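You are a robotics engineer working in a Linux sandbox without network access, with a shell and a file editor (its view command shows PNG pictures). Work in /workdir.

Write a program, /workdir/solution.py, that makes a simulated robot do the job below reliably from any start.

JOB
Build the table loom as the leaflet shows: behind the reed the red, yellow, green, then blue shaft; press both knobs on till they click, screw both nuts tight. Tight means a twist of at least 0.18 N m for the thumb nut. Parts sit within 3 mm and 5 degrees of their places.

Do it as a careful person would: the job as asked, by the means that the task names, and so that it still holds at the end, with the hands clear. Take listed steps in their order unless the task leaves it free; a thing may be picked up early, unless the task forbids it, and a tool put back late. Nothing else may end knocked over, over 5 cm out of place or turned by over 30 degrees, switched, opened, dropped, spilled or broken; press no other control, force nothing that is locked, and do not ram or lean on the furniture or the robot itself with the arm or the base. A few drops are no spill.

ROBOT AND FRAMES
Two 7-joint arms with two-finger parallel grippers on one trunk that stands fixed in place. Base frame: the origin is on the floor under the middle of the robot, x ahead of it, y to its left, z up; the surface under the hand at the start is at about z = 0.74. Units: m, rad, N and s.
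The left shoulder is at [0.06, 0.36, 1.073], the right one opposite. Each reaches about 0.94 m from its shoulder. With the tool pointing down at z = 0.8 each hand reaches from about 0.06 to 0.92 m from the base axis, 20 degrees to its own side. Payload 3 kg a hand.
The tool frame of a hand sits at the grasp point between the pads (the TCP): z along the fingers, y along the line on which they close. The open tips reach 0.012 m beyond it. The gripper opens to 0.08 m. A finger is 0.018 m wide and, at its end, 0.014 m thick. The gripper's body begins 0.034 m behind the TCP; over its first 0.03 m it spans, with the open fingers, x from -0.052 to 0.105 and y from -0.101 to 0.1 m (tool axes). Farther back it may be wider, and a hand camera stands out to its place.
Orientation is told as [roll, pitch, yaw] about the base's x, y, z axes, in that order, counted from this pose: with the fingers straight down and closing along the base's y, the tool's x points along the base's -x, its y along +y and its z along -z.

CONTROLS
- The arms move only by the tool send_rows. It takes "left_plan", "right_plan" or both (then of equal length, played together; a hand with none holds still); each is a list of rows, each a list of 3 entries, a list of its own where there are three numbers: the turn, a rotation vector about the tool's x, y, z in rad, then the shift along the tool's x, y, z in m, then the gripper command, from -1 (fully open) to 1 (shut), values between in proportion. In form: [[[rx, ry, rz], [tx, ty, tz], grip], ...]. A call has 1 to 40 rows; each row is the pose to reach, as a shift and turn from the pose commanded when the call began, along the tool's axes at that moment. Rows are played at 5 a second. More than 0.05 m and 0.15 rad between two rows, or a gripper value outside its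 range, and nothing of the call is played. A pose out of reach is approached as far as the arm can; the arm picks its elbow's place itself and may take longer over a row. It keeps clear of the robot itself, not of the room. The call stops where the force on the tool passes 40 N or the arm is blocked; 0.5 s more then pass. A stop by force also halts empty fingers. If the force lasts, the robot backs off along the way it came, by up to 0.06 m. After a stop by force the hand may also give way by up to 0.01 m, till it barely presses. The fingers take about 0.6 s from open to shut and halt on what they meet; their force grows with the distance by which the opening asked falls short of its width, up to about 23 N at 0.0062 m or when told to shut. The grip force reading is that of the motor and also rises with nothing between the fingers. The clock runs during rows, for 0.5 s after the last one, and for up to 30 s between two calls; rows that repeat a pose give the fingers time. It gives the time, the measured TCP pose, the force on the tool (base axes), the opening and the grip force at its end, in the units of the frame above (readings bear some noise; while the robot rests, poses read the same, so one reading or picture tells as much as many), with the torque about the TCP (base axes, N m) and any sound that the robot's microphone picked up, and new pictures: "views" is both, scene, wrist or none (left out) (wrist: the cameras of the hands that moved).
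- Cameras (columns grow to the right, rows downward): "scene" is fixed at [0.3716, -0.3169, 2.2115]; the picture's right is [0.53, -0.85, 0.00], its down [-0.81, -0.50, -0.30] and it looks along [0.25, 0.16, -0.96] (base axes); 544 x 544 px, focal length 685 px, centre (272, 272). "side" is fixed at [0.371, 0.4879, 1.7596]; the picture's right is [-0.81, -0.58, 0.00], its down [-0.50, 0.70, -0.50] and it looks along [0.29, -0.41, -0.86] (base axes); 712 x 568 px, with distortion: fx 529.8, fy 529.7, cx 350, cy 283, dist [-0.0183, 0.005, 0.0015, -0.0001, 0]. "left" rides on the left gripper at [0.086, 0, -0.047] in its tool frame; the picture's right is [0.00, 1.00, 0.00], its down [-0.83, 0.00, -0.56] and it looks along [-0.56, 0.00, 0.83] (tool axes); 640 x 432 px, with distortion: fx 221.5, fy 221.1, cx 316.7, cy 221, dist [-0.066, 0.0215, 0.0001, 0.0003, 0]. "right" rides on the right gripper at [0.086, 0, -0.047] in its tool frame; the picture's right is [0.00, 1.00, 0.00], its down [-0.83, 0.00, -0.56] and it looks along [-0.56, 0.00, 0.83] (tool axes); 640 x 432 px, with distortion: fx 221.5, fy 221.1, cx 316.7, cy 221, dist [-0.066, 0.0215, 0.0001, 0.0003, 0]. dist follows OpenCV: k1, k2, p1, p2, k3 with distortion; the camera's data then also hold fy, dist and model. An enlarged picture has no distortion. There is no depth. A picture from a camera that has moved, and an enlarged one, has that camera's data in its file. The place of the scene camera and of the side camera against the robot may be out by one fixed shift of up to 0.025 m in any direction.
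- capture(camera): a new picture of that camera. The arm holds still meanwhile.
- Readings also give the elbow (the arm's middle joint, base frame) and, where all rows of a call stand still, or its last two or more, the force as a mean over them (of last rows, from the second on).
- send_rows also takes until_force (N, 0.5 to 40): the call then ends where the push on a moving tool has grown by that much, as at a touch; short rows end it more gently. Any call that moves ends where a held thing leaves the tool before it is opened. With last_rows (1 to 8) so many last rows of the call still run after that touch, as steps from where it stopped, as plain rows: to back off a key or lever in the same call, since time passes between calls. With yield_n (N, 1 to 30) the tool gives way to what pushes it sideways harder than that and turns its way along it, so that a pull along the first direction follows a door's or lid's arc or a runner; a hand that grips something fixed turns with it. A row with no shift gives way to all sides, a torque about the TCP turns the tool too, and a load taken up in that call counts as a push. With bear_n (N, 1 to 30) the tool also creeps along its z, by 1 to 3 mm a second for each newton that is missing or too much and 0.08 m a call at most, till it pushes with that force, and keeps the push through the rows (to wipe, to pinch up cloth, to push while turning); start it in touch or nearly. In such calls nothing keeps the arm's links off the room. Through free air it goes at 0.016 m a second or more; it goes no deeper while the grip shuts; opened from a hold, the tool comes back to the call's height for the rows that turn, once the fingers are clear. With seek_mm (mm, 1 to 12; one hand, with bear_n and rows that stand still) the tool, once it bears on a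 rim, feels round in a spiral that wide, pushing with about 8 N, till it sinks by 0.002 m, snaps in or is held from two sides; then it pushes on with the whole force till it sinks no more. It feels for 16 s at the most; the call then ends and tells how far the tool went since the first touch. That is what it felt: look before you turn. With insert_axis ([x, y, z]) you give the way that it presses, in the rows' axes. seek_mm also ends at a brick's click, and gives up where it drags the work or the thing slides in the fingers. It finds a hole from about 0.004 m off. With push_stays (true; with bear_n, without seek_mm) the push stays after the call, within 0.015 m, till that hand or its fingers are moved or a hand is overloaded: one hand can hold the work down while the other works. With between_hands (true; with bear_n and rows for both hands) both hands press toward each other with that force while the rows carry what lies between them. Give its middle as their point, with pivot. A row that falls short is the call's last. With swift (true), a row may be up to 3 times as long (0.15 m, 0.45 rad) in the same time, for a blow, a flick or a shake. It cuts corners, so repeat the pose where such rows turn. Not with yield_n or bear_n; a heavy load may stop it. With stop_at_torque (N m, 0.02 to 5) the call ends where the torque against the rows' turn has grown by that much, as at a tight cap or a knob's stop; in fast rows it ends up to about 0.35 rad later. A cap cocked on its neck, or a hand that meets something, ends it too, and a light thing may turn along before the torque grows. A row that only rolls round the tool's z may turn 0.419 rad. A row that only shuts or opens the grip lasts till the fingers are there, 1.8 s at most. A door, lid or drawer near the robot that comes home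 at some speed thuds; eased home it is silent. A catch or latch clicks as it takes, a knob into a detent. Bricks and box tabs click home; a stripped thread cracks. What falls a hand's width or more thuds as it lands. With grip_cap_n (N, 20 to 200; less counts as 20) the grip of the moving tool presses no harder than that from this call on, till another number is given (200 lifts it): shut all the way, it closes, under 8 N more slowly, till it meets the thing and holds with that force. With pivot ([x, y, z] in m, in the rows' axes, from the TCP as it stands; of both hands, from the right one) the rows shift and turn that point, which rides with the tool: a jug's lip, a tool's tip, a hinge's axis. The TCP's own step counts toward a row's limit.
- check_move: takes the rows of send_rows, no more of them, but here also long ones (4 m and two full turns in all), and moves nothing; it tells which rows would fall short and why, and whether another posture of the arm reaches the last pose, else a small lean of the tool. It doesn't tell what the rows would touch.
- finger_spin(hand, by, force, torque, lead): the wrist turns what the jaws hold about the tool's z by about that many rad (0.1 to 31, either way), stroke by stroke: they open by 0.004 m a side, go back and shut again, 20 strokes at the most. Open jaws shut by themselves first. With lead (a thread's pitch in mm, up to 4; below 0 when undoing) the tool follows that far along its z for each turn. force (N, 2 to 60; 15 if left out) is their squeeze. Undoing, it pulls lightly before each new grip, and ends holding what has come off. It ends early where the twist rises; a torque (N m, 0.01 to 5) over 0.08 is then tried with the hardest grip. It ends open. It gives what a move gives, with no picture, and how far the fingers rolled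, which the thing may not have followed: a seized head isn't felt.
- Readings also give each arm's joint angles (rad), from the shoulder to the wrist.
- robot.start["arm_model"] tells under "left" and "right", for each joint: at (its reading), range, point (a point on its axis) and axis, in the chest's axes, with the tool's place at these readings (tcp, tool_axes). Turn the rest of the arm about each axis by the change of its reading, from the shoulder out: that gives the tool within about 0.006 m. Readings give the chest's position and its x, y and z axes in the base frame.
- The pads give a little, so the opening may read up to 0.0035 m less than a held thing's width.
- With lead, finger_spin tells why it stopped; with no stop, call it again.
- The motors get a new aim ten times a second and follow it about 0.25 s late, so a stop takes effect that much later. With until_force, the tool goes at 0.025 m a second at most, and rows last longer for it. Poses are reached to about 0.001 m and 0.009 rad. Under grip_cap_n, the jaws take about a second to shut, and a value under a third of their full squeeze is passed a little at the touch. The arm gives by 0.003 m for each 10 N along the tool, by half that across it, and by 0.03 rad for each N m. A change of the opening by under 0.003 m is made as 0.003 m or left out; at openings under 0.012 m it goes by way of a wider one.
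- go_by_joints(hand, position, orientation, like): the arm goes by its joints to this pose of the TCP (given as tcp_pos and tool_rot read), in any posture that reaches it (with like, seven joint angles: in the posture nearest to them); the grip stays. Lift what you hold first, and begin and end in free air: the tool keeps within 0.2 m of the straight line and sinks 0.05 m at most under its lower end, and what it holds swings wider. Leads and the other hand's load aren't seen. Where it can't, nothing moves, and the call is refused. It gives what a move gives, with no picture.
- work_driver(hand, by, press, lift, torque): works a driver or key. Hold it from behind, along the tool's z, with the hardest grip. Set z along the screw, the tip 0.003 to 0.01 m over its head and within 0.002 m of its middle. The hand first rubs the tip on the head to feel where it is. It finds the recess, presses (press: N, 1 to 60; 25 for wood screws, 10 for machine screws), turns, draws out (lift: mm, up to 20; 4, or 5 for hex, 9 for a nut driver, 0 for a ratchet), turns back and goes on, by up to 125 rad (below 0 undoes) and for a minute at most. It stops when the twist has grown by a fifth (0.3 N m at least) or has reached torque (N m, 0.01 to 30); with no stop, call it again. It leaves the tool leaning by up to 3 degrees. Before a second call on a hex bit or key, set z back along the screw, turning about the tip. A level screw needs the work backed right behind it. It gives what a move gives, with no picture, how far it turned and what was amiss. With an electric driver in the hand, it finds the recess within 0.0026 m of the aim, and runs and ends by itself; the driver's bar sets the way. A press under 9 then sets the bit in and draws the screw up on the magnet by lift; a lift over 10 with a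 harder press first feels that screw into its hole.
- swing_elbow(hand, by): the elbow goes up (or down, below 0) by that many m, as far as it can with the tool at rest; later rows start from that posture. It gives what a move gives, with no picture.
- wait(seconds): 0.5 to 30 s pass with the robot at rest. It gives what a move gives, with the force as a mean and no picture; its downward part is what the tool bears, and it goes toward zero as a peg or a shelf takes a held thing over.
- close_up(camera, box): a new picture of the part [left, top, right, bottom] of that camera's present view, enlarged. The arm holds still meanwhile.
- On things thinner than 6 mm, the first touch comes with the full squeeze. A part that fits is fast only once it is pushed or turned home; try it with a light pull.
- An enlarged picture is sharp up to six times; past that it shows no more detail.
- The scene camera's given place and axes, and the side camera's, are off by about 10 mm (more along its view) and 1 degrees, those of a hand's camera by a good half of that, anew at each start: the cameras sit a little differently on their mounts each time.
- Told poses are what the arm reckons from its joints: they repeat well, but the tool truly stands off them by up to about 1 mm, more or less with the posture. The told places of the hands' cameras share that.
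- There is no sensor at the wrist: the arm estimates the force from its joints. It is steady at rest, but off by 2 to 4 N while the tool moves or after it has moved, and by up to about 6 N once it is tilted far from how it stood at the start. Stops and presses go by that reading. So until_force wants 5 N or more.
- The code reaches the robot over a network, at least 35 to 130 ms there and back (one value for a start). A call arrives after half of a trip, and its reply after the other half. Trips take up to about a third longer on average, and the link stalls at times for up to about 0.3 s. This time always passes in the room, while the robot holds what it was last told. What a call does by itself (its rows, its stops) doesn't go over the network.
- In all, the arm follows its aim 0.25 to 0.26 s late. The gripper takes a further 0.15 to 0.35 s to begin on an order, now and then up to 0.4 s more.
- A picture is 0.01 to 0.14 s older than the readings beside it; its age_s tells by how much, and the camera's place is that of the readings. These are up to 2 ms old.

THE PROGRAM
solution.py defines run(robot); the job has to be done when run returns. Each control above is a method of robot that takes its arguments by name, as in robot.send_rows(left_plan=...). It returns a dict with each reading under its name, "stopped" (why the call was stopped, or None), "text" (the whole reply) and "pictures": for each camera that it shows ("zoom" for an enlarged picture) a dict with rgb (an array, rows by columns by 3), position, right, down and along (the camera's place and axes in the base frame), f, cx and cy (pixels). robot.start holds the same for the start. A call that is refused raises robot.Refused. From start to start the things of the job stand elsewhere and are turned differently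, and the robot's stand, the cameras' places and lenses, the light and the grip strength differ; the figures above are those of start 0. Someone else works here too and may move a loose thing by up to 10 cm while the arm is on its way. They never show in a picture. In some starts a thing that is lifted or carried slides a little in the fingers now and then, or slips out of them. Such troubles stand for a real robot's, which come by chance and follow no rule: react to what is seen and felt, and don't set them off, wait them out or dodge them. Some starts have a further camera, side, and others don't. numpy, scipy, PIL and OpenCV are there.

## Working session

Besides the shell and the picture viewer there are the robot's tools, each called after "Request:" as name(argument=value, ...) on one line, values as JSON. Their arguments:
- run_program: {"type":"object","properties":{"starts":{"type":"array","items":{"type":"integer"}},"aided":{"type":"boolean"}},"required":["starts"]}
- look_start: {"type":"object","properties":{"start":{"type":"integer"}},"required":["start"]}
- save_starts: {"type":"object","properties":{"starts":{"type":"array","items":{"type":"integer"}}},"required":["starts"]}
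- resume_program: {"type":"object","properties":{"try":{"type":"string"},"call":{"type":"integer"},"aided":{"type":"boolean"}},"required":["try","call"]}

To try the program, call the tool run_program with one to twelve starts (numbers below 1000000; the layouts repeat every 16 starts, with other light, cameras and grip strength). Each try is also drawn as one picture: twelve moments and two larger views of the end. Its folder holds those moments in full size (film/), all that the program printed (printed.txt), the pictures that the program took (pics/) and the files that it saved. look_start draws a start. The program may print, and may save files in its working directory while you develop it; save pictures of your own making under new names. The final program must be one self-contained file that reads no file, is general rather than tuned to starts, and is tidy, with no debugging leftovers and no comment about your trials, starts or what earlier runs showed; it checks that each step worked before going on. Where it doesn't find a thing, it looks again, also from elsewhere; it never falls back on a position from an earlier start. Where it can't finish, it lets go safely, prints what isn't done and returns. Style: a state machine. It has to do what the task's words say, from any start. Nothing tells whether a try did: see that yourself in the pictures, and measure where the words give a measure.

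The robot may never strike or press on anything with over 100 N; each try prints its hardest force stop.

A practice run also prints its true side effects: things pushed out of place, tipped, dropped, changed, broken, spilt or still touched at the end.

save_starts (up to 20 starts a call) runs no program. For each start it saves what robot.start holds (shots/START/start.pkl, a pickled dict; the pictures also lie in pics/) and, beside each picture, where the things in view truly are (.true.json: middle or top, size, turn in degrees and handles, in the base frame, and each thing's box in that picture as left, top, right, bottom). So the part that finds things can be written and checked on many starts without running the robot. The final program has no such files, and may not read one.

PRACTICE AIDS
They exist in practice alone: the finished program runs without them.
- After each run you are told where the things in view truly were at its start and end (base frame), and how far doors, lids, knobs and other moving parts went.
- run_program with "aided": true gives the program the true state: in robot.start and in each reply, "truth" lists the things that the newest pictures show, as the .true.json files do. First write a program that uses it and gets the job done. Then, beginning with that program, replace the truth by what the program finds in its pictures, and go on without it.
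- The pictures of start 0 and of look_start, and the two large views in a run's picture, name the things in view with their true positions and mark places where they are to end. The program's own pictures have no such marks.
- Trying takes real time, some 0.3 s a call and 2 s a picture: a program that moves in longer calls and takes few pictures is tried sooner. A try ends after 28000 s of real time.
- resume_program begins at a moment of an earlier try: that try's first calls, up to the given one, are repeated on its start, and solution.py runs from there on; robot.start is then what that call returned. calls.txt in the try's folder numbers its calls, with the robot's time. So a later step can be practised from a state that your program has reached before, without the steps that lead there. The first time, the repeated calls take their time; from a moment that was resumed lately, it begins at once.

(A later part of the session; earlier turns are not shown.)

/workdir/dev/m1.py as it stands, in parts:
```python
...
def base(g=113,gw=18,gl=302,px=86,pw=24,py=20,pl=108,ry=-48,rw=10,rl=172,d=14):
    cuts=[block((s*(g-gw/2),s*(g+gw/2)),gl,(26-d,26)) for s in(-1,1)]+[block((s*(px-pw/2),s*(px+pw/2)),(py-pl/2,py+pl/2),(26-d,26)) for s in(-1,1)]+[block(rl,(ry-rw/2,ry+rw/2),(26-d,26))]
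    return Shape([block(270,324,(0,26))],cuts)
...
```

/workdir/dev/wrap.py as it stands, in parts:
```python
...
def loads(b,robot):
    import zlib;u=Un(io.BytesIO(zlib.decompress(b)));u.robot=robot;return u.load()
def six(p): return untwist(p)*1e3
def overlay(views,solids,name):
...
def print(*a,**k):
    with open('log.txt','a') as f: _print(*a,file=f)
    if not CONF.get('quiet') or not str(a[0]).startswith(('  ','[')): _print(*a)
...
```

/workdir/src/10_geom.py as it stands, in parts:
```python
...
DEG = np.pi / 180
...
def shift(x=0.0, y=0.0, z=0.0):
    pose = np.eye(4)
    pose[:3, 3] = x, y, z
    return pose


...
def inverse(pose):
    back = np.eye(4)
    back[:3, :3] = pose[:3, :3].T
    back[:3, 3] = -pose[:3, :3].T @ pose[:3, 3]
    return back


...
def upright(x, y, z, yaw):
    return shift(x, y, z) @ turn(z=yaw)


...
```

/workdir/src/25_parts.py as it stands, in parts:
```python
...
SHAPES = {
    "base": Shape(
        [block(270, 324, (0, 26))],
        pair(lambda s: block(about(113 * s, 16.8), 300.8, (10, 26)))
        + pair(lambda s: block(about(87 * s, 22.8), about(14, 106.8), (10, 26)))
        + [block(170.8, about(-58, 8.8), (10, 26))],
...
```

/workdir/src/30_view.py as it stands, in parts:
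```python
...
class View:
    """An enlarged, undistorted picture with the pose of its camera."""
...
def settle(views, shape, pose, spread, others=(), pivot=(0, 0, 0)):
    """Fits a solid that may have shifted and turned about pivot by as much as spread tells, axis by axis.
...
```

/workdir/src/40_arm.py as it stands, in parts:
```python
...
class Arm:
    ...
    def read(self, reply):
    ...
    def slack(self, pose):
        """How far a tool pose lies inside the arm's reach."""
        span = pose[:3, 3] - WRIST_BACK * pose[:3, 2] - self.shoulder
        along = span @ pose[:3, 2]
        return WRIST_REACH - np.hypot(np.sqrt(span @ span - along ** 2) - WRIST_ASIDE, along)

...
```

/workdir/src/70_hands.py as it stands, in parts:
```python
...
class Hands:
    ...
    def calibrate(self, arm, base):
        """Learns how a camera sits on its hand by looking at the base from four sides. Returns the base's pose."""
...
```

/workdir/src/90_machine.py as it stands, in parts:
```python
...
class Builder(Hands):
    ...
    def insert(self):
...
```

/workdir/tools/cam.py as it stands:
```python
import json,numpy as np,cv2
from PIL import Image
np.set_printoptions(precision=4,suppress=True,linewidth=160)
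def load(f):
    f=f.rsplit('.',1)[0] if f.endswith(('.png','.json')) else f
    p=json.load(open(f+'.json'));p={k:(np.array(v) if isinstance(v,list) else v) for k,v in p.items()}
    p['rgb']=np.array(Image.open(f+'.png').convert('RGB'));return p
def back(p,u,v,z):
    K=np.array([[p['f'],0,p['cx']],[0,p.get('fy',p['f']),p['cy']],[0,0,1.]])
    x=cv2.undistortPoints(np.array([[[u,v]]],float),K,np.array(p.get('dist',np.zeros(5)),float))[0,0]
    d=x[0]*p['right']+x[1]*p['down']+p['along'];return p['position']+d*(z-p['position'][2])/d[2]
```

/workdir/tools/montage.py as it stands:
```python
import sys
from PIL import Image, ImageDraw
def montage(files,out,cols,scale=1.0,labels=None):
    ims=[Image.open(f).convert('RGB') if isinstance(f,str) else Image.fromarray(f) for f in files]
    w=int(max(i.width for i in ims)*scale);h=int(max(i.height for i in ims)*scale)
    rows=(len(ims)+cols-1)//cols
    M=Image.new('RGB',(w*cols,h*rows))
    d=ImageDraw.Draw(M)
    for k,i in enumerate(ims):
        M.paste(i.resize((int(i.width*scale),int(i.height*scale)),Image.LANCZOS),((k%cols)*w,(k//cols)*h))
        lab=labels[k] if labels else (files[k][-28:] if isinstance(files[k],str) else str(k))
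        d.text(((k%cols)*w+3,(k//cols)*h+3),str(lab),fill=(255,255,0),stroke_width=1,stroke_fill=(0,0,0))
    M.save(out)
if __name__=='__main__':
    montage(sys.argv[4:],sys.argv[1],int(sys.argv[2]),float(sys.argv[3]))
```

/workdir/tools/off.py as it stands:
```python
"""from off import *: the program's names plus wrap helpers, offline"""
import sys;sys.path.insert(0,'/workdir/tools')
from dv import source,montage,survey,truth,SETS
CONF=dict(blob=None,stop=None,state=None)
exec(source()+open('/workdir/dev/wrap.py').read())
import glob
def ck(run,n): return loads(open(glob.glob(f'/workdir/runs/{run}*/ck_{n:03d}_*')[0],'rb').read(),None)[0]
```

```bash
cd /workdir; ls runs/035_start1000 | grep -v '^ck_' | head -80; ls runs/035_start1000/pics | wc -l; cat runs/035_start1000/printed.txt | head -40; grep -n -v 'held\|over \|sink\|host\|  base\|  aim\|  goal\|insert\|\] aim' runs/035_start1000/log.txt | sed -n 1,200p | tail -90
```

```text
calls.txt
film
film.png
log.txt
log_end.txt
ov_046_stock.jpg
ov_051_sight.jpg
ov_063_found base.jpg
ov_067_sight.jpg
ov_081_found base.jpg
ov_085_sight.jpg
ov_099_aim.jpg
ov_1019_found base.jpg
ov_1025_sight.jpg
ov_1040_search.jpg
ov_1063_stock.jpg
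ov_1067_sight.jpg
ov_1082_search.jpg
ov_1104_stock.jpg
ov_110_examine.jpg
ov_1128_stock.jpg
ov_114_sight.jpg
ov_1151_stock.jpg
ov_1175_stock.jpg
ov_1200_stock.jpg
ov_1224_stock.jpg
ov_1250_stock.jpg
ov_1274_stock.jpg
ov_128_aim.jpg
ov_1297_stock.jpg
ov_142_aim.jpg
ov_170_examine.jpg
ov_175_sight.jpg
ov_189_aim.jpg
ov_207_aim.jpg
ov_238_aim.jpg
ov_266_aim.jpg
ov_296_aim.jpg
ov_327_aim.jpg
ov_358_aim.jpg
ov_387_aim.jpg
ov_414_aim.jpg
ov_447_aim.jpg
ov_471_sight.jpg
ov_485_aim.jpg
ov_499_aim.jpg
ov_528_aim.jpg
ov_556_aim.jpg
ov_583_aim.jpg
ov_613_aim.jpg
ov_646_aim.jpg
ov_674_aim.jpg
ov_702_aim.jpg
ov_738_aim.jpg
ov_765_sight.jpg
ov_779_aim.jpg
ov_793_aim.jpg
ov_824_aim.jpg
ov_857_aim.jpg
ov_886_aim.jpg
ov_930_aim.jpg
ov_986_found base.jpg
ov_991_sight.jpg
pics
printed.txt
solution.py
878
Setback: the warp roller does not go in
Setback: the warp roller does not go in
Setback: the loom is not where it was
Setback: the loom is not where it was
Setback: the warp roller has slipped out of the fingers
Setback: the cloth roller has slipped out of the fingers
Setback: no cloth roller is in sight
Setback: no cloth roller is in sight
Setback: no cloth roller is in sight
Setback: no cloth roller is in sight
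Setback: no cloth roller is in sight
Setback: no cloth roller is in sight
Setback: no cloth roller is in sight
Setback: no cloth roller is in sight
Setback: no cloth roller is in sight
Not done: cloth roller, warp roller, cloth knob, warp knob, front beam, back beam, left post, right post, red shaft, yellow shaft, green shaft, blue shaft, castle top, left nut, right nut, reed, reed cap
746:[173] sight c986 t1028 warp roller r
747:   TEXT send_rows ['stops so far: 1, the hardest at 41 N']
748:   TEXT send_rows ['stops so far: 1, the hardest at 41 N']
749:   sight 0.62 [-1.4  0.8 -0.  -0.   0.8 -1.4]
750:[174] take c991 t1040 
751:   TEXT send_rows ['stops so far: 1, the hardest at 41 N']
752:   TEXT send_rows ['stops so far: 1, the hardest at 41 N']
753:   TEXT send_rows ['stops so far: 1, the hardest at 41 N']
754:   take 30.10 [ 0.7  0.1 -0.2 -0.3 -0.8 -0.4]
755:[175] carry c994 t1046 
756:   TEXT send_rows ['stops so far: 1, the hardest at 41 N']
757:   TEXT send_rows ['stops so far: 1, the hardest at 41 N']
758:   TEXT send_rows ['stops so far: 1, the hardest at 41 N']
759:   carry 30.10
761:   TEXT send_rows ['stops so far: 1, the hardest at 41 N']
762:   TEXT send_rows ['stops so far: 1, the hardest at 41 N']
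763:   TEXT send_rows ['stops so far: 1, the hardest at 41 N']
765:   TEXT send_rows ['stops so far: 1, the hardest at 41 N']
768:Setback: the loom is not where it was
770:   TEXT send_rows ['stops so far: 1, the hardest at 41 N']
771:   TEXT send_rows ['stops so far: 1, the hardest at 41 N']
772:   TEXT send_rows ['stops so far: 1, the hardest at 41 N']
773:   TEXT send_rows ['stops so far: 1, the hardest at 41 N']
774:   TEXT send_rows ['stops so far: 1, the hardest at 41 N']
775:   TEXT send_rows ['stops so far: 1, the hardest at 41 N']
776:[178] choose c1013 t1073 
777:[179] search c1013 t1073 
778:   TEXT send_rows ['stops so far: 1, the hardest at 41 N']
779:   TEXT send_rows ['stops so far: 1, the hardest at 41 N']
780:   TEXT send_rows ['stops so far: 1, the hardest at 41 N']
781:   TEXT send_rows ['stops so far: 1, the hardest at 41 N']
782:   found base 0.53 [ 4.3  0.1  0.3 -0.3 -4.7 -1.5]
783:[180] choose c1019 t1087 
784:[181] sight c1019 t1087 warp roller r
785:   TEXT send_rows ['stops so far: 1, the hardest at 41 N']
786:   TEXT send_rows ['stops so far: 1, the hardest at 41 N']
787:   TEXT send_rows ['stops so far: 1, the hardest at 41 N']
788:   sight 0.64 [-1.9 -0.7 -0.8  0.  -0.1 -1. ]
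789:[182] take c1025 t1100 
790:   TEXT send_rows ['stops so far: 1, the hardest at 41 N']
791:   TEXT send_rows ['stops so far: 1, the hardest at 41 N']
792:   TEXT send_rows ['stops so far: 1, the hardest at 41 N']
793:   take 30.10 [ 0.2  0.6 -0.7 -0.3 -2.6  1. ]
794:[183] carry c1028 t1106 
795:   TEXT send_rows ['stops so far: 1, the hardest at 41 N']
796:   TEXT send_rows ['stops so far: 1, the hardest at 41 N']
797:Setback: the warp roller has slipped out of the fingers
799:   TEXT send_rows ['stops so far: 1, the hardest at 41 N']
800:   TEXT send_rows ['stops so far: 1, the hardest at 41 N']
801:   TEXT send_rows ['stops so far: 1, the hardest at 41 N']
802:   TEXT send_rows ['stops so far: 1, the hardest at 41 N']
803:[185] choose c1034 t1119 
804:[186] search c1034 t1119 
805:   TEXT send_rows ['stops so far: 1, the hardest at 41 N']
806:   TEXT send_rows ['stops so far: 1, the hardest at 41 N']
807:   TEXT send_rows ['stops so far: 1, the hardest at 41 N']
808:   TEXT send_rows ['stops so far: 1, the hardest at 41 N']
809:   search False
810:   TEXT send_rows ['stops so far: 1, the hardest at 41 N']
811:   TEXT send_rows ['stops so far: 1, the hardest at 41 N']
812:   TEXT send_rows ['stops so far: 1, the hardest at 41 N']
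813:   TEXT send_rows ['stops so far: 1, the hardest at 41 N']
814:   TEXT send_rows ['stops so far: 1, the hardest at 41 N']
815:   TEXT send_rows ['stops so far: 1, the hardest at 41 N']
816:   TEXT send_rows ['stops so far: 1, the hardest at 41 N']
817:   TEXT send_rows ['stops so far: 1, the hardest at 41 N']
818:   TEXT send_rows ['stops so far: 1, the hardest at 41 N']
819:   TEXT send_rows ['stops so far: 1, the hardest at 41 N']
820:   TEXT send_rows ['stops so far: 1, the hardest at 41 N']
821:   TEXT send_rows ['stops so far: 1, the hardest at 41 N']
822:   TEXT send_rows ['stops so far: 1, the hardest at 41 N']
823:   TEXT send_rows ['stops so far: 1, the hardest at 41 N']
824:   TEXT send_rows ['stops so far: 1, the hardest at 41 N']
825:   stock ['warp roller']
826:[187] choose c1063 t1181 
827:[188] sight c1063 t1181 cloth roller r
828:   TEXT send_rows ['heard: thud', 'stops so far: 1, the hardest at 41 N']
829:   sight 0.62 [ 0.5  0.9  0.2 -0.   0.1  1.1]
830:[189] take c1067 t1190 
831:   TEXT send_rows ['stops so far: 1, the hardest at 41 N']
832:   TEXT send_rows ['stops so far: 1, the hardest at 41 N']
833:   TEXT send_rows ['stops so far: 1, the hardest at 41 N']
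834:   take 30.10 [ 0.  -0.1 -0.4  0.  -4.9  2.3]
835:[190] carry c1070 t1197 
836:   TEXT send_rows ['stops so far: 1, the hardest at 41 N']
837:   TEXT send_rows ['stops so far: 2, the hardest at 41 N', 'stopped in row 14 (right hand): the force on the tool passed its limit at 41 N (the readings are from after the stop); the commanded pose is now the measured one']
838:Setback: the cloth roller has slipped out of the fingers
840:   TEXT send_rows ['stops so far: 2, the hardest at 41 N']
841:   TEXT send_rows ['stops so far: 2, the hardest at 41 N']
842:   TEXT send_rows ['stops so far: 2, the hardest at 41 N']
```

```bash
cd /workdir; cat > dev/c1.py <<'E'
import sys;sys.path.insert(0,'tools')
from off import *
for s in (1000,1001,1002,1003):
    f=sorted(glob.glob(f'runs/035_start{s}/ck_*choose*'))[0]
    b=loads(open(f,'rb').read(),None)[0]
    print(s,f,[six(a.mount) for a in b.arms], six(b.bench.base.pose))
import pickle
M=pickle.load(open('tmp/mounts.pkl','rb'))
for k,v in M.items():
    try: print(k,[six(m) for m in (v.values() if isinstance(v,dict) else v)])
    except Exception as e: print(k,type(v),e)
E
OMP_NUM_THREADS=1 python3 dev/c1.py; ls runs/035_start1000/pics | head -50; head -60 runs/035_start1000/calls.txt | cut -c1-200; cat tools/dv.py
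```

```text
1000 runs/035_start1000/ck_002_choose_call46.pkl [array([-4.5,  2.8,  0.2, -0.7, -0.5,  6.2]), array([  3. ,   2.7,   7.1,   2.2, -21.1,   0.9])] [  740.9    23.3   738.1    -0.2     1.1 -1544.4]
1001 runs/035_start1001/ck_006_choose_call79.pkl [array([ 1.6,  0.7,  1.9,  9.9,  5.4, 11.1]), array([ -4.3,   8.9,   9.7, -12.8,  -2.2,  -3.5])] [  779.9  -100.1   739.     -0.1     0.1 -1576.4]
1002 runs/035_start1002/ck_002_choose_call46.pkl [array([-2.2,  2.3, -3.7, -2.7, 11.2, -0. ]), array([ 1.3,  1.9, -0.2,  2.9, -7.9,  2.5])] [ 772.3  -46.7  739.3    0.6    0.1 1447. ]
1003 runs/035_start1003/ck_002_choose_call47.pkl [array([  2.8,  -1.5, -11.8,   3.2, -12.6, -10.2]), array([ 2.1, -4.9, -3. ,  1.5, -7.4, -5.8])] [  798.8   -64.3   739.2    -0.3    -0.3 -1684.2]
(16, 'left') <class 'numpy.ndarray'> too many indices for array: array is 1-dimensional, but 2 were indexed
(16, 'right') <class 'numpy.ndarray'> too many indices for array: array is 1-dimensional, but 2 were indexed
(33, 'left') <class 'numpy.ndarray'> too many indices for array: array is 1-dimensional, but 2 were indexed
(33, 'right') <class 'numpy.ndarray'> too many indices for array: array is 1-dimensional, but 2 were indexed
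(50, 'left') <class 'numpy.ndarray'> too many indices for array: array is 1-dimensional, but 2 were indexed
(50, 'right') <class 'numpy.ndarray'> too many indices for array: array is 1-dimensional, but 2 were indexed
(67, 'left') <class 'numpy.ndarray'> too many indices for array: array is 1-dimensional, but 2 were indexed
(67, 'right') <class 'numpy.ndarray'> too many indices for array: array is 1-dimensional, but 2 were indexed
(84, 'left') <class 'numpy.ndarray'> too many indices for array: array is 1-dimensional, but 2 were indexed
(84, 'right') <class 'numpy.ndarray'> too many indices for array: array is 1-dimensional, but 2 were indexed
(101, 'left') <class 'numpy.ndarray'> too many indices for array: array is 1-dimensional, but 2 were indexed
(101, 'right') <class 'numpy.ndarray'> too many indices for array: array is 1-dimensional, but 2 were indexed
(118, 'left') <class 'numpy.ndarray'> too many indices for array: array is 1-dimensional, but 2 were indexed
(118, 'right') <class 'numpy.ndarray'> too many indices for array: array is 1-dimensional, but 2 were indexed
(135, 'left') <class 'numpy.ndarray'> too many indices for array: array is 1-dimensional, but 2 were indexed
(135, 'right') <class 'numpy.ndarray'> too many indices for array: array is 1-dimensional, but 2 were indexed
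(152, 'left') <class 'numpy.ndarray'> too many indices for array: array is 1-dimensional, but 2 were indexed
(152, 'right') <class 'numpy.ndarray'> too many indices for array: array is 1-dimensional, but 2 were indexed
(169, 'left') <class 'numpy.ndarray'> too many indices for array: array is 1-dimensional, but 2 were indexed
(169, 'right') <class 'numpy.ndarray'> too many indices for array: array is 1-dimensional, but 2 were indexed
(186, 'left') <class 'numpy.ndarray'> too many indices for array: array is 1-dimensional, but 2 were indexed
(186, 'right') <class 'numpy.ndarray'> too many indices for array: array is 1-dimensional, but 2 were indexed
(203, 'left') <class 'numpy.ndarray'> too many indices for array: array is 1-dimensional, but 2 were indexed
(203, 'right') <class 'numpy.ndarray'> too many indices for array: array is 1-dimensional, but 2 were indexed
(220, 'left') <class 'numpy.ndarray'> too many indices for array: array is 1-dimensional, but 2 were indexed
(220, 'right') <class 'numpy.ndarray'> too many indices for array: array is 1-dimensional, but 2 were indexed
(237, 'left') <class 'numpy.ndarray'> too many indices for array: array is 1-dimensional, but 2 were indexed
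(237, 'right') <class 'numpy.ndarray'> too many indices for array: array is 1-dimensional, but 2 were indexed
(254, 'left') <class 'numpy.ndarray'> too many indices for array: array is 1-dimensional, but 2 were indexed
(254, 'right') <class 'numpy.ndarray'> too many indices for array: array is 1-dimensional, but 2 were indexed
(271, 'left') <class 'numpy.ndarray'> too many indices for array: array is 1-dimensional, but 2 were indexed
(271, 'right') <class 'numpy.ndarray'> too many indices for array: array is 1-dimensional, but 2 were indexed
000_left.json
000_left.png
000_right.json
000_right.png
000_scene.json
000_scene.png
000_side.json
000_side.png
002_zoom.json
002_zoom.png
003_zoom.json
003_zoom.png
005_zoom.json
005_zoom.png
006_zoom.json
006_zoom.png
011_zoom.json
011_zoom.png
013_zoom.json
013_zoom.png
016_zoom.json
016_zoom.png
018_zoom.json
018_zoom.png
025_zoom.json
025_zoom.png
027_zoom.json
027_zoom.png
030_zoom.json
030_zoom.png
032_zoom.json
032_zoom.png
035_zoom.json
035_zoom.png
037_zoom.json
037_zoom.png
039_zoom.json
039_zoom.png
043_zoom.json
043_zoom.png
045_zoom.json
045_zoom.png
051_zoom.json
051_zoom.png
053_zoom.json
053_zoom.png
057_zoom.json
057_zoom.png
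061_zoom.json
061_zoom.png
1 1.6 s send_rows
2 1.7 s close_up
3 1.8 s close_up
4 4.8 s send_rows
5 4.9 s close_up
6 5.0 s close_up
7 9.2 s send_rows
8 11.9 s send_rows
9 12.0 s close_up
10 14.6 s send_rows
11 14.8 s close_up
12 18.2 s send_rows
13 18.3 s close_up
14 21.5 s send_rows
15 21.6 s close_up
16 29.3 s send_rows
17 30.7 s send_rows
18 31.7 s send_rows
19 35.1 s send_rows
20 35.2 s close_up
21 37.8 s send_rows
22 37.9 s close_up
23 41.4 s send_rows
24 41.4 s close_up
25 44.7 s send_rows
26 44.8 s close_up
27 49.0 s send_rows
28 49.1 s close_up
29 51.3 s send_rows
30 51.4 s close_up
31 53.7 s send_rows
32 53.8 s close_up
33 58.7 s send_rows
34 60.3 s send_rows
35 60.4 s close_up
36 63.4 s send_rows
37 63.5 s close_up
38 66.5 s send_rows
39 71.3 s send_rows
40 72.9 s send_rows
41 73.0 s close_up
42 75.2 s send_rows
43 75.3 s close_up
44 80.2 s send_rows
45 81.8 s send_rows
46 81.9 s close_up
47 114.3 s send_rows
48 119.0 s send_rows
49 119.1 s close_up
50 119.2 s close_up
51 119.3 s close_up
52 121.9 s send_rows
53 123.9 s send_rows
54 125.3 s send_rows
55 131.4 s send_rows
56 133.2 s send_rows
57 135.0 s send_rows
58 140.0 s send_rows
59 141.8 s send_rows
60 142.0 s close_up
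import sys,glob,pickle,json
sys.path.insert(0,'/workdir/tools')
from cam import load
from montage import montage
from PIL import Image
import numpy as np
np.set_printoptions(precision=4,suppress=True,linewidth=170)
def source(upto=99):
    return ''.join(open(f).read() for f in sorted(glob.glob('/workdir/src/*.py')) if int(f.split('/')[-1][:2])<=upto)
def draw(sight,local,img=None,k=2):
    import cv2
    v=sight.view
    if img is None: img=cv2.resize(v.rgb.astype(np.uint8),None,fx=k,fy=k,interpolation=cv2.INTER_CUBIC)
    if not sight.count: return img
    px=v.pixel(sight.points@local[:3,:3].T+local[:3,3]);ok=sight.agreement(local)
    for p,o in zip(px,ok): cv2.circle(img,tuple(int(round(a*16)) for a in ((p+0.5)*k-0.5)),16,(0,255,0) if o else (255,0,0),-1,shift=4)
    return img
SETS=[16,33,50,67,84,101,118,135,152,169,186,203,220,237,254,271]
def survey(s): return pickle.load(open(glob.glob(f'/workdir/runs/01[12]_start{s}/survey.pkl')[0],'rb'))
def truth(s):
    """list of (kind, colour, x,y,z,yaw) in my frames"""
    out={}
    for f in glob.glob(f'/workdir/shots/{s}/pics/*.true.json')+glob.glob(f'/workdir/shots/{s%16}/pics/*.true.json'):
        for t in json.load(open(f))['things']: out[(t['name'],round(t['centre'][0],2),round(t['centre'][1],2))]=t
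    res=[]
    for t in out.values():
        n=t['name'];x,y,z=t['centre'];a=t['yaw'];z0=0.74
        k={'loom base':'base','loom side':'side','breast beam':'beam','castle post':'post','cloth roller':'cloth','warp roller':'warp','loom reed':'reed','reed cap':'cap','castle top':'top'}.get(n,n.split()[0])
        if k in('side','post'): a+=90
        if k in('cloth','warp'): a=-90;y+=0.0095;z0=0.761
        if k in('red','yellow','green','blue','reed'): z0=0.745
        if not any(r[0]==k and abs(r[1]-x)+abs(r[2]-y)<0.02 for r in res): res.append((k,x,y,z0,np.radians(a)))
    return res
```

Request:
save_starts(starts=[1000,1001,1002,1003])

```text
shots/1000: start.pkl, pics/000_scene.true.json, pics/000_right.true.json, pics/000_left.true.json, pics/000_side.true.json
shots/1001: start.pkl, pics/000_scene.true.json, pics/000_right.true.json, pics/000_left.true.json, pics/000_side.true.json
shots/1002: start.pkl, pics/000_scene.true.json, pics/000_right.true.json, pics/000_left.true.json, pics/000_side.true.json
shots/1003: start.pkl, pics/000_scene.true.json, pics/000_right.true.json, pics/000_left.true.json, pics/000_side.true.json
```

```bash
cd /workdir; cat tools/cam.py; cat runs/035_start1000/pics/011_zoom.json; python3 - <<'E'
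import json,glob
for s in (1000,1001,1002,1003):
    for c in ('scene','right'):
        for t in json.load(open(f'shots/{s}/pics/000_{c}.true.json'))['things']:
            if 'base' in t['name']: print(s,c,t)
E
python3 - <<'E'
import json,glob
for f in sorted(glob.glob('/workdir/runs/035_start1000/pics/0[0-4]*_zoom.json')):
    j=json.load(open(f));print(f[-13:],j.get('camera'),[round(a,3) for a in j['position']],[round(a,2) for a in j['along']],round(j['f']))
E
```

```text
import json,numpy as np,cv2
from PIL import Image
np.set_printoptions(precision=4,suppress=True,linewidth=160)
def load(f):
    f=f.rsplit('.',1)[0] if f.endswith(('.png','.json')) else f
    p=json.load(open(f+'.json'));p={k:(np.array(v) if isinstance(v,list) else v) for k,v in p.items()}
    p['rgb']=np.array(Image.open(f+'.png').convert('RGB'));return p
def back(p,u,v,z):
    K=np.array([[p['f'],0,p['cx']],[0,p.get('fy',p['f']),p['cy']],[0,0,1.]])
    x=cv2.undistortPoints(np.array([[[u,v]]],float),K,np.array(p.get('dist',np.zeros(5)),float))[0,0]
    d=x[0]*p['right']+x[1]*p['down']+p['along'];return p['position']+d*(z-p['position'][2])/d[2]
{"position": [0.5571, 0.1267, 1.0461], "right": [0.8668, 0.4986, 0.0004], "down": [0.4106, -0.7144, 0.5666], "along": [0.2828, -0.491, -0.824], "f": 315.4, "cx": 198.1, "cy": 290.9, "age_s": 0.043}1000 scene {'name': 'loom base', 'centre': [0.741, 0.023, 0.753], 'size': [0.27, 0.324, 0.026], 'yaw': -89.0, 'tilt': 0, 'foot_top_z': [0.74, 0.766], 'box': [227, 195, 367, 341]}
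1000 right {'name': 'loom base', 'centre': [0.741, 0.023, 0.753], 'size': [0.27, 0.324, 0.026], 'yaw': -89.0, 'tilt': 0, 'foot_top_z': [0.74, 0.766], 'box': [504, 240, 654, 342]}
1001 scene {'name': 'loom base', 'centre': [0.78, -0.1, 0.753], 'size': [0.27, 0.324, 0.026], 'yaw': -90.0, 'tilt': 0, 'foot_top_z': [0.74, 0.766], 'box': [195, 204, 347, 350]}
1001 right {'name': 'loom base', 'centre': [0.78, -0.1, 0.753], 'size': [0.27, 0.324, 0.026], 'yaw': -90.0, 'tilt': 0, 'foot_top_z': [0.74, 0.766], 'box': [371, 205, 582, 330]}
1002 scene {'name': 'loom base', 'centre': [0.774, -0.046, 0.753], 'size': [0.27, 0.324, 0.026], 'yaw': 83.0, 'tilt': 0, 'foot_top_z': [0.74, 0.766], 'box': [211, 168, 357, 295]}
1002 right {'name': 'loom base', 'centre': [0.774, -0.046, 0.753], 'size': [0.27, 0.324, 0.026], 'yaw': 83.0, 'tilt': 0, 'foot_top_z': [0.74, 0.766], 'box': [472, 257, 655, 349]}
1003 scene {'name': 'loom base', 'centre': [0.799, -0.065, 0.753], 'size': [0.27, 0.324, 0.026], 'yaw': -97.0, 'tilt': 0, 'foot_top_z': [0.74, 0.766], 'box': [208, 194, 369, 341]}
1003 right {'name': 'loom base', 'centre': [0.799, -0.065, 0.753], 'size': [0.27, 0.324, 0.026], 'yaw': -97.0, 'tilt': 0, 'foot_top_z': [0.74, 0.766], 'box': [356, 200, 574, 340]}
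002_zoom.json None [0.514, 0.25, 1.176] [0.56, 0.0, -0.83] 213
003_zoom.json None [0.514, 0.25, 1.176] [0.56, 0.0, -0.83] 332
005_zoom.json None [0.514, -0.25, 1.178] [0.56, 0.0, -0.83] 213
006_zoom.json None [0.514, -0.25, 1.178] [0.56, 0.0, -0.83] 331
011_zoom.json None [0.557, 0.127, 1.046] [0.28, -0.49, -0.82] 315
013_zoom.json None [0.554, 0.022, 1.048] [0.56, 0.0, -0.83] 387
016_zoom.json None [0.64, -0.103, 1.047] [0.0, 0.56, -0.83] 357
018_zoom.json None [0.711, -0.003, 1.097] [-0.21, 0.01, -0.98] 312
025_zoom.json None [0.557, -0.081, 1.046] [0.28, 0.48, -0.83] 307
027_zoom.json None [0.553, 0.023, 1.046] [0.56, 0.0, -0.83] 388
030_zoom.json None [0.638, 0.149, 1.047] [0.0, -0.56, -0.83] 351
032_zoom.json None [0.711, 0.048, 1.095] [-0.22, -0.02, -0.98] 317
035_zoom.json None [0.773, 0.103, 1.242] [-0.11, -0.0, -0.99] 329
037_zoom.json None [0.773, 0.34, 1.24] [-0.11, 0.0, -0.99] 328
039_zoom.json None [0.773, 0.577, 1.241] [-0.11, -0.0, -0.99] 330
043_zoom.json None [0.514, 0.576, 1.178] [0.56, 0.0, -0.83] 331
045_zoom.json None [0.513, 0.102, 1.175] [0.56, 0.0, -0.83] 329
```

```bash
cd /workdir; cat > dev/c2.py <<'E'
import sys;sys.path.insert(0,'tools')
from off import *
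from cam import load
import os
os.chdir('tmp')
def V(n,run='035_start1000'): return View(load(f'/workdir/runs/{run}/pics/{n:03d}_zoom'))
base=upright(0.741,0.023,0.74,-88.6*DEG)
for name,ns in (('right',(11,13,16,18)),('left',(25,27,30,32))):
    views=[V(n) for n in ns]
    for d in ((0,0),(0.004,-0.003)):
        mount,pose,merit=calibrate(views,SHAPES['base'],shift(*d)@base)
        print(name,six(mount),six(pose),merit)
    for v in views: v.pose=v.told@mount
    for v in views:
        p,m=settle([v],SHAPES['base'],pose,np.array([.004,.004,.004,.01,.01,.01]));print('   ',six(inverse(pose)@p),round(m,2))
    overlay(views,[(SHAPES['base'],pose)],name)
E
OMP_NUM_THREADS=1 python3 dev/c2.py
```

```text
right [  3.    2.7   7.1   2.2 -21.    1. ] [  739.1    22.8   739.7    -0.4     1.1 -1544.9] 0.8683220466516177
right [  3.    2.7   7.1   2.2 -21.    1. ] [  739.1    22.8   739.7    -0.4     1.1 -1544.8] 0.8683220466516177
    [ 0.1 -0.1 -0.1 -2.1 -0.   0.5] 0.86
    [-0.1 -0.1 -0.  -1.8  1.6  0.5] 0.9
    [ 0.   0.3  0.3 -4.1  0.8 -0.2] 0.94
    [ 0.1 -0.   0.1 -2.7  0.1 -0.5] 0.92
left [-4.5  2.8  0.2 -0.8 -0.3  6.2] [  740.9    23.4   738.2    -0.1     0.4 -1544.4] 0.8569242540168325
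left [-4.5  2.8  0.2 -0.8 -0.3  6.1] [  740.9    23.4   738.2    -0.1     0.4 -1544.3] 0.8532110091743119
    [ 0.1  0.   0.1 -0.4 -0.1 -0.2] 0.85
    [-0.   0.1 -0.3 -0.1  0.9 -0. ] 0.9
    [-0.1 -0.   0.  -0.1  0.5  0.1] 0.87
    [ 0.  -0.1  0.  -0.4  0.6  0.2] 0.92
```

```bash
cd /workdir; ls runs/035_start1000/pics | sed -n 1,400p | grep png | awk -F_ '$1>=180 && $1<=260' | tr '\n' ' '; sed -n 176,213p runs/035_start1000/calls.txt | tr '\n' ';'; cat > dev/c3.py <<'E'
import sys;sys.path.insert(0,'tools')
from off import *
b=ck('035_start1000',41);m=b.move;a=m.arm
np.set_printoptions(precision=3)
print(a.pose,a.held,m.goal,m.grip,b.bench.base.pose,a.slack(a.pose),sep='\n')
print(six(inverse(m.grip)),six(a.held),six(m.spin))
E
python3 dev/c3.py
```

```text
180_zoom.png 185_zoom.png 189_zoom.png 191_zoom.png 194_zoom.png 195_zoom.png 196_zoom.png 200_zoom.png 201_zoom.png 202_zoom.png 211_zoom.png 212_zoom.png 213_zoom.png 215_zoom.png 216_zoom.png 217_zoom.png 225_zoom.png 230_zoom.png 231_zoom.png 232_zoom.png 234_zoom.png 235_zoom.png 236_zoom.png 240_zoom.png 176 289.5 s send_rows;177 291.5 s send_rows;178 292.9 s send_rows;179 294.5 s send_rows;180 298.4 s send_rows;181 299.4 s send_rows;182 300.8 s send_rows;183 300.9 s close_up;184 301.1 s close_up;185 301.2 s close_up;186 303.0 s send_rows;187 303.1 s close_up;188 303.2 s close_up;189 303.4 s close_up;190 305.5 s send_rows;191 306.9 s send_rows;192 307.7 s send_rows;193 308.5 s send_rows;194 309.3 s send_rows;195 310.1 s send_rows;196 311.4 s send_rows;197 311.6 s close_up;198 312.6 s send_rows;199 313.9 s send_rows;200 315.2 s send_rows;201 315.3 s close_up;202 315.5 s close_up;203 315.6 s close_up;204 317.4 s send_rows;205 317.5 s close_up;206 317.7 s close_up;207 317.8 s close_up;208 319.9 s send_rows;209 321.3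 s send_rows;210 322.6 s send_rows;211 322.7 s close_up;212 323.8 s send_rows;213 324.8 s send_rows;[[ 0.047 -0.982  0.183  0.697]
 [-0.999 -0.046  0.013  0.047]
 [-0.004 -0.183 -0.983  0.869]
 [ 0.     0.     0.     1.   ]] [[ 1.     0.001 -0.005  0.001]
 [ 0.001 -1.     0.    -0.   ]
 [-0.005 -0.    -1.     0.01 ]
 [ 0.     0.     0.     1.   ]] [[ 0.044  0.983 -0.176  0.704]
 [-0.999  0.043 -0.009  0.047]
 [-0.001  0.176  0.984  0.819]
 [ 0.     0.     0.     1.   ]] [[ 1.    -0.     0.     0.   ]
 [-0.    -1.     0.     0.   ]
 [ 0.     0.    -1.     0.007]
 [ 0.     0.     0.     1.   ]] [[ 0.043  0.999 -0.002  0.613]
 [-0.999  0.043 -0.001  0.043]
 [-0.001  0.002  1.     0.74 ]
 [ 0.     0.     0.     1.   ]] 0.07868212662459184
[   0.       0.       7.    3141.593   -0.       0.   ] [    0.962    -0.316    10.19  -3141.525    -1.988     8.182] [  0.      0.      0.    244.346   0.      0.   ]
```

View /workdir/runs/035_start1000/ov_207_aim.jpg

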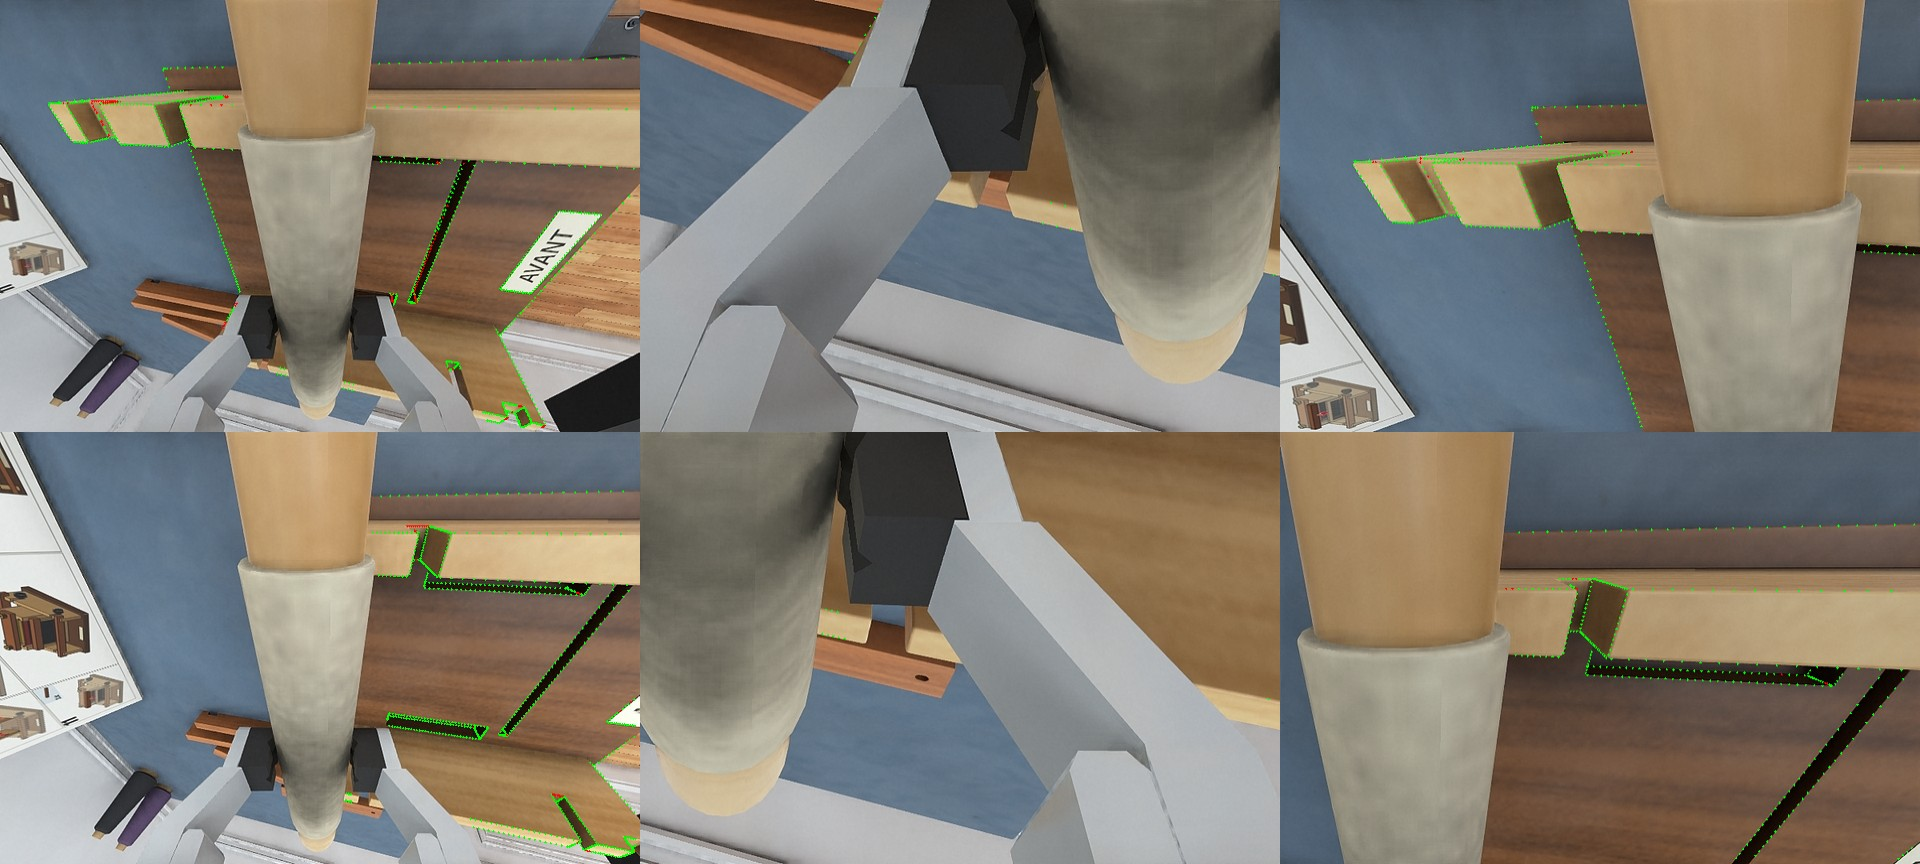

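```bash
cd /workdir; grep -v "stops so far" runs/035_start1001/log.txt | sed -n 1,140p
```

```text
[1] survey c0 t0 
Setback: the right camera does not make out the base
[2] recover c15 t21 
[3] survey c17 t32 
Setback: the right camera does not make out the base
[4] recover c32 t54 
[5] survey c34 t65 
   stock []
[6] choose c79 t149 
[7] sight c79 t149 park knob l
   sight 0.77 [-1.3  0.6 -0.7  0.  -0.   0. ]
[8] take c83 t189 
   take 33.00 [-0.1  0.   0.1  2.   2.   3.2]
[9] carry c86 t195 
   carry 33.00
[10] park c88 t200 
   held 0.96 [ 0.8  0.1 -1.3  0.1  7.4  0. ]
   park [-0.6 -0.7 -0.6  4.1 -3.6  2.2] [-1.5 -1.8  2.8]
[11] choose c92 t205 
[12] sight c92 t205 park nut r
   sight 0.88 [-0.6 -0.1 -0.3 -0.   0.   0. ]
[13] take c95 t214 
   take 24.60 [-0.4 -0.2 -0.3  1.   2.  -5. ]
[14] carry c98 t220 
   carry 24.60
[15] park c100 t226 
   held 0.93 [  2.3   0.1  -2.1   0.  -11.3   0. ]
   park [ 0.1 -1.1 -0.3 -7.  -3.2 -4.7] [1.  0.5 1.1]
[16] choose c104 t230 
[17] sight c104 t230 park base l
   sight 0.96 [-0.2 -1.   0.3  0.6  0.9 -0.2]
[18] take c110 t242 
   take 36.60 [-0.7  0.   0.1  2.2 -3.  -3.9]
[19] draw c113 t248 
   draw 37.00 None [0.1 0.3 0.5]
[20] search c117 t260 
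   found base 0.92 [-0.6 10.8 -0.8  5.6 -2.3 15.9]
[21] choose c124 t277 
[22] sight c124 t277 right side l
   sight 0.78 [-2.1  0.5 -0.8  0.1 -0.6 -1.1]
[23] take c129 t286 
   take 15.90 [-0.3  0.5  0.4 -2.1 -2.2  3.4]
[24] carry c132 t292 
   carry 15.90
[25] aim c135 t301 
   held 0.95 [ 0.5  0.2  0.3  0.  -3.5 -2.3]
   held 0.98 [ 0.2  0.  -0.1  0.1 -0.5 -0.9]
   base 0.90 [-0.2  0.2  0.4  4.9  0.6 -3.5]
   aim
   goal [0. 0. 0. 0. 0. 0.]
[26] insert c145 t307 
   over [-0.1 -0.5 18.9  0.9  2.6  0.3]
   held 0.97 [-0.1 -0.  -0.3  0.1  2.6 -0.4]
   sink False [0.1 0.2 9.  2.9 1.2 0.2] [9.2 8.8] [ 0.7 -0.9 -0.8]
   held 1.00 [ 0.3  0.1 -0.   0.  -0.8 -1.2]
   sink False [ 0.4 -0.1 -0.2  2.  -0.6  0.9] [-0.3 -0.1] [-0.4 -1.8  0. ]
[27] release c151 t312 
[28] check c153 t315 
   examine right side 0.99 [ 0.3 -0.1 -0.7  0.9 -1.8 -1.1]
[29] choose c156 t315 
[30] sight c156 t315 left side l
   sight 0.91 [ 1.6 -0.3 -0.3  0.2 -0.2 -1.1]
[31] take c161 t321 
   take 15.90 [-0.1 -0.2  0.5  2.8 -1.5 -3.9]
[32] carry c164 t327 
   carry 15.90
[33] aim c166 t332 
   held 0.82 [ 0.4  0.3  0.  -0.  -3.4 -2.5]
   held 0.88 [-0.6  0.3 -0.4  0.1  1.7 -2.1]
   base 0.84 [ 0.  -2.3 -0.3  2.4 -0.8 -1.1]
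   aim
   goal [0. 0. 0. 0. 0. 0.]
[34] insert c176 t340 
   over [-0.3  0.5 19.2  2.6  1.6 -1.9]
   held 0.87 [ 0.2 -0.2  0.1  0.3  5.1  0.4]
   sink False [ 0.8  0.1 11.5  1.8 18.6  0.3] [14.3  8.7] [ 0.1 -1.1  2.6]
[35] aim c181 t344 
   held 0.88 [ 0.1 -0.2  0.   0.3  0.5 -0. ]
   held 0.89 [-0.4  0.  -0.3 -0.1  0.8 -0.1]
   base 0.88 [ 0.1  0.1  0.2 -1.8  0.8  0.5]
   aim
   goal [0. 0. 0. 0. 0. 0.]
[36] insert c191 t351 
   over [-0.1  0.3 18.8 -3.6 -4.9 -6.1]
   held 0.90 [-0.2  0.1  0.1  0.1  3.1 -0.7]
   sink True [ 0.6  0.3 13.6 -3.4  0.2 -1.9] [13.6 13.5] [-1.5  0.4 -3. ]
[37] insert c196 t356 
   over [ 1.  -0.  18.7 -5.4  0.2 -2.2]
   held 0.89 [-0.  -0.1  0.   0.2  0.5 -0.2]
   sink False [ 1.   0.5 10.2  1.7  5.7  0.8] [11.   9.3] [-0.1 -1.  -2. ]
   held 0.88 [ 0.   0.1  0.3  0.  -1.5 -0.4]
   sink False [ 1.4  0.3  0.   1.7  1.2 -1.6] [ 0.2 -0.2] [-0.7 -0.8 -0.1]
[38] release c201 t360 
[39] check c203 t363 
   examine left side 1.00 [ 1.3  0.  -0.8  1.5 -1.9 -0.1]
[40] choose c206 t363 
[41] sight c206 t363 warp roller r
   sight 0.72 [-0.8 -0.1  0.   0.  -0.4 -0.8]
[42] take c211 t374 
   take 30.10 [ 0.4 -0.3 -0.2  1.7  2.5  0.4]
[43] carry c214 t380 
   carry 30.10
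[44] aim c216 t386 
   held 0.87 [ 0.2 -0.  -3.8 -0.  -0.2 -0.5]
   held 0.87 [-0.1 -0.  -0.  -0.   0.3 -0.6]
   base 0.88 [ 0.2  1.9  0.1 -1.1 -1.1  1.8]
   host 0.90 [ 0.1 -0.5  0.1  0.1  0.2  2.6]
   host 0.89 [ 0.   0.3 -0.2  5.  -1.1 -0.4]
   aim
   goal [ 0.3 -0.   0.  -0.   0.   0.9]
   TEXT send_rows ['stopped in row 5 (right hand): the held thing left the tool; the commanded pose is now the measured one']
[45] insert c226 t392 
Setback: the warp roller has slipped out of the fingers
[46] recover c227 t394 
[47] choose c230 t400 
[48] search c230 t400 
   search False
   stock ['warp roller']
[49] choose c261 t461 
[50] sight c261 t461 cloth roller r
   sight 0.64 [-0.6 -0.2 -0.3 -0.  -0.2 -0.7]
[51] take c265 t470 
   take 29.90 [-0.  -0.2 -0.3  4.   4.5 -0.7]
[52] carry c268 t476 
   carry 29.90
[53] aim c270 t482 
   held 0.85 [ 0.3  0.4  0.1  0.1 -0.4 -0.5]
   held 0.87 [ 0.2 -0.2  0.1 -0.  -0.5  0.6]
   base 0.84 [ 0.5  0.1 -0.1  0.   1.4  1.2]
   host 0.94 [-0.2 -0.2  0.1 -0.7 -0.2 -0.5]
   host 0.76 [-0.1  0.1 -0.1  3.4 -0.9  2. ]
   aim
   goal [ 0.2 -0.2 -0.1 -0.   0.   0.2]
[54] insert c280 t488 
   over [-0.2 -0.5 39.6 -0.4 -1.7 -0.1]
   held 0.86 [-0.1  0.4 -0.1  0.1 -0.3  0.1]
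   sink False [-0.6  0.4 29.1 -0.3 -2.1  0. ] [28.8 29.4] [-0.2  0.7 -0.5]
   held 0.92 [ 0.1 -0.5  0.5 -0.1 -1.6  0.8]
   sink False [-0.8 -0.1  0.2 -0.4 -3.6  0.8] [-0.2  0.7] [0.9 0.  0.3]
[55] release c287 t495 
```

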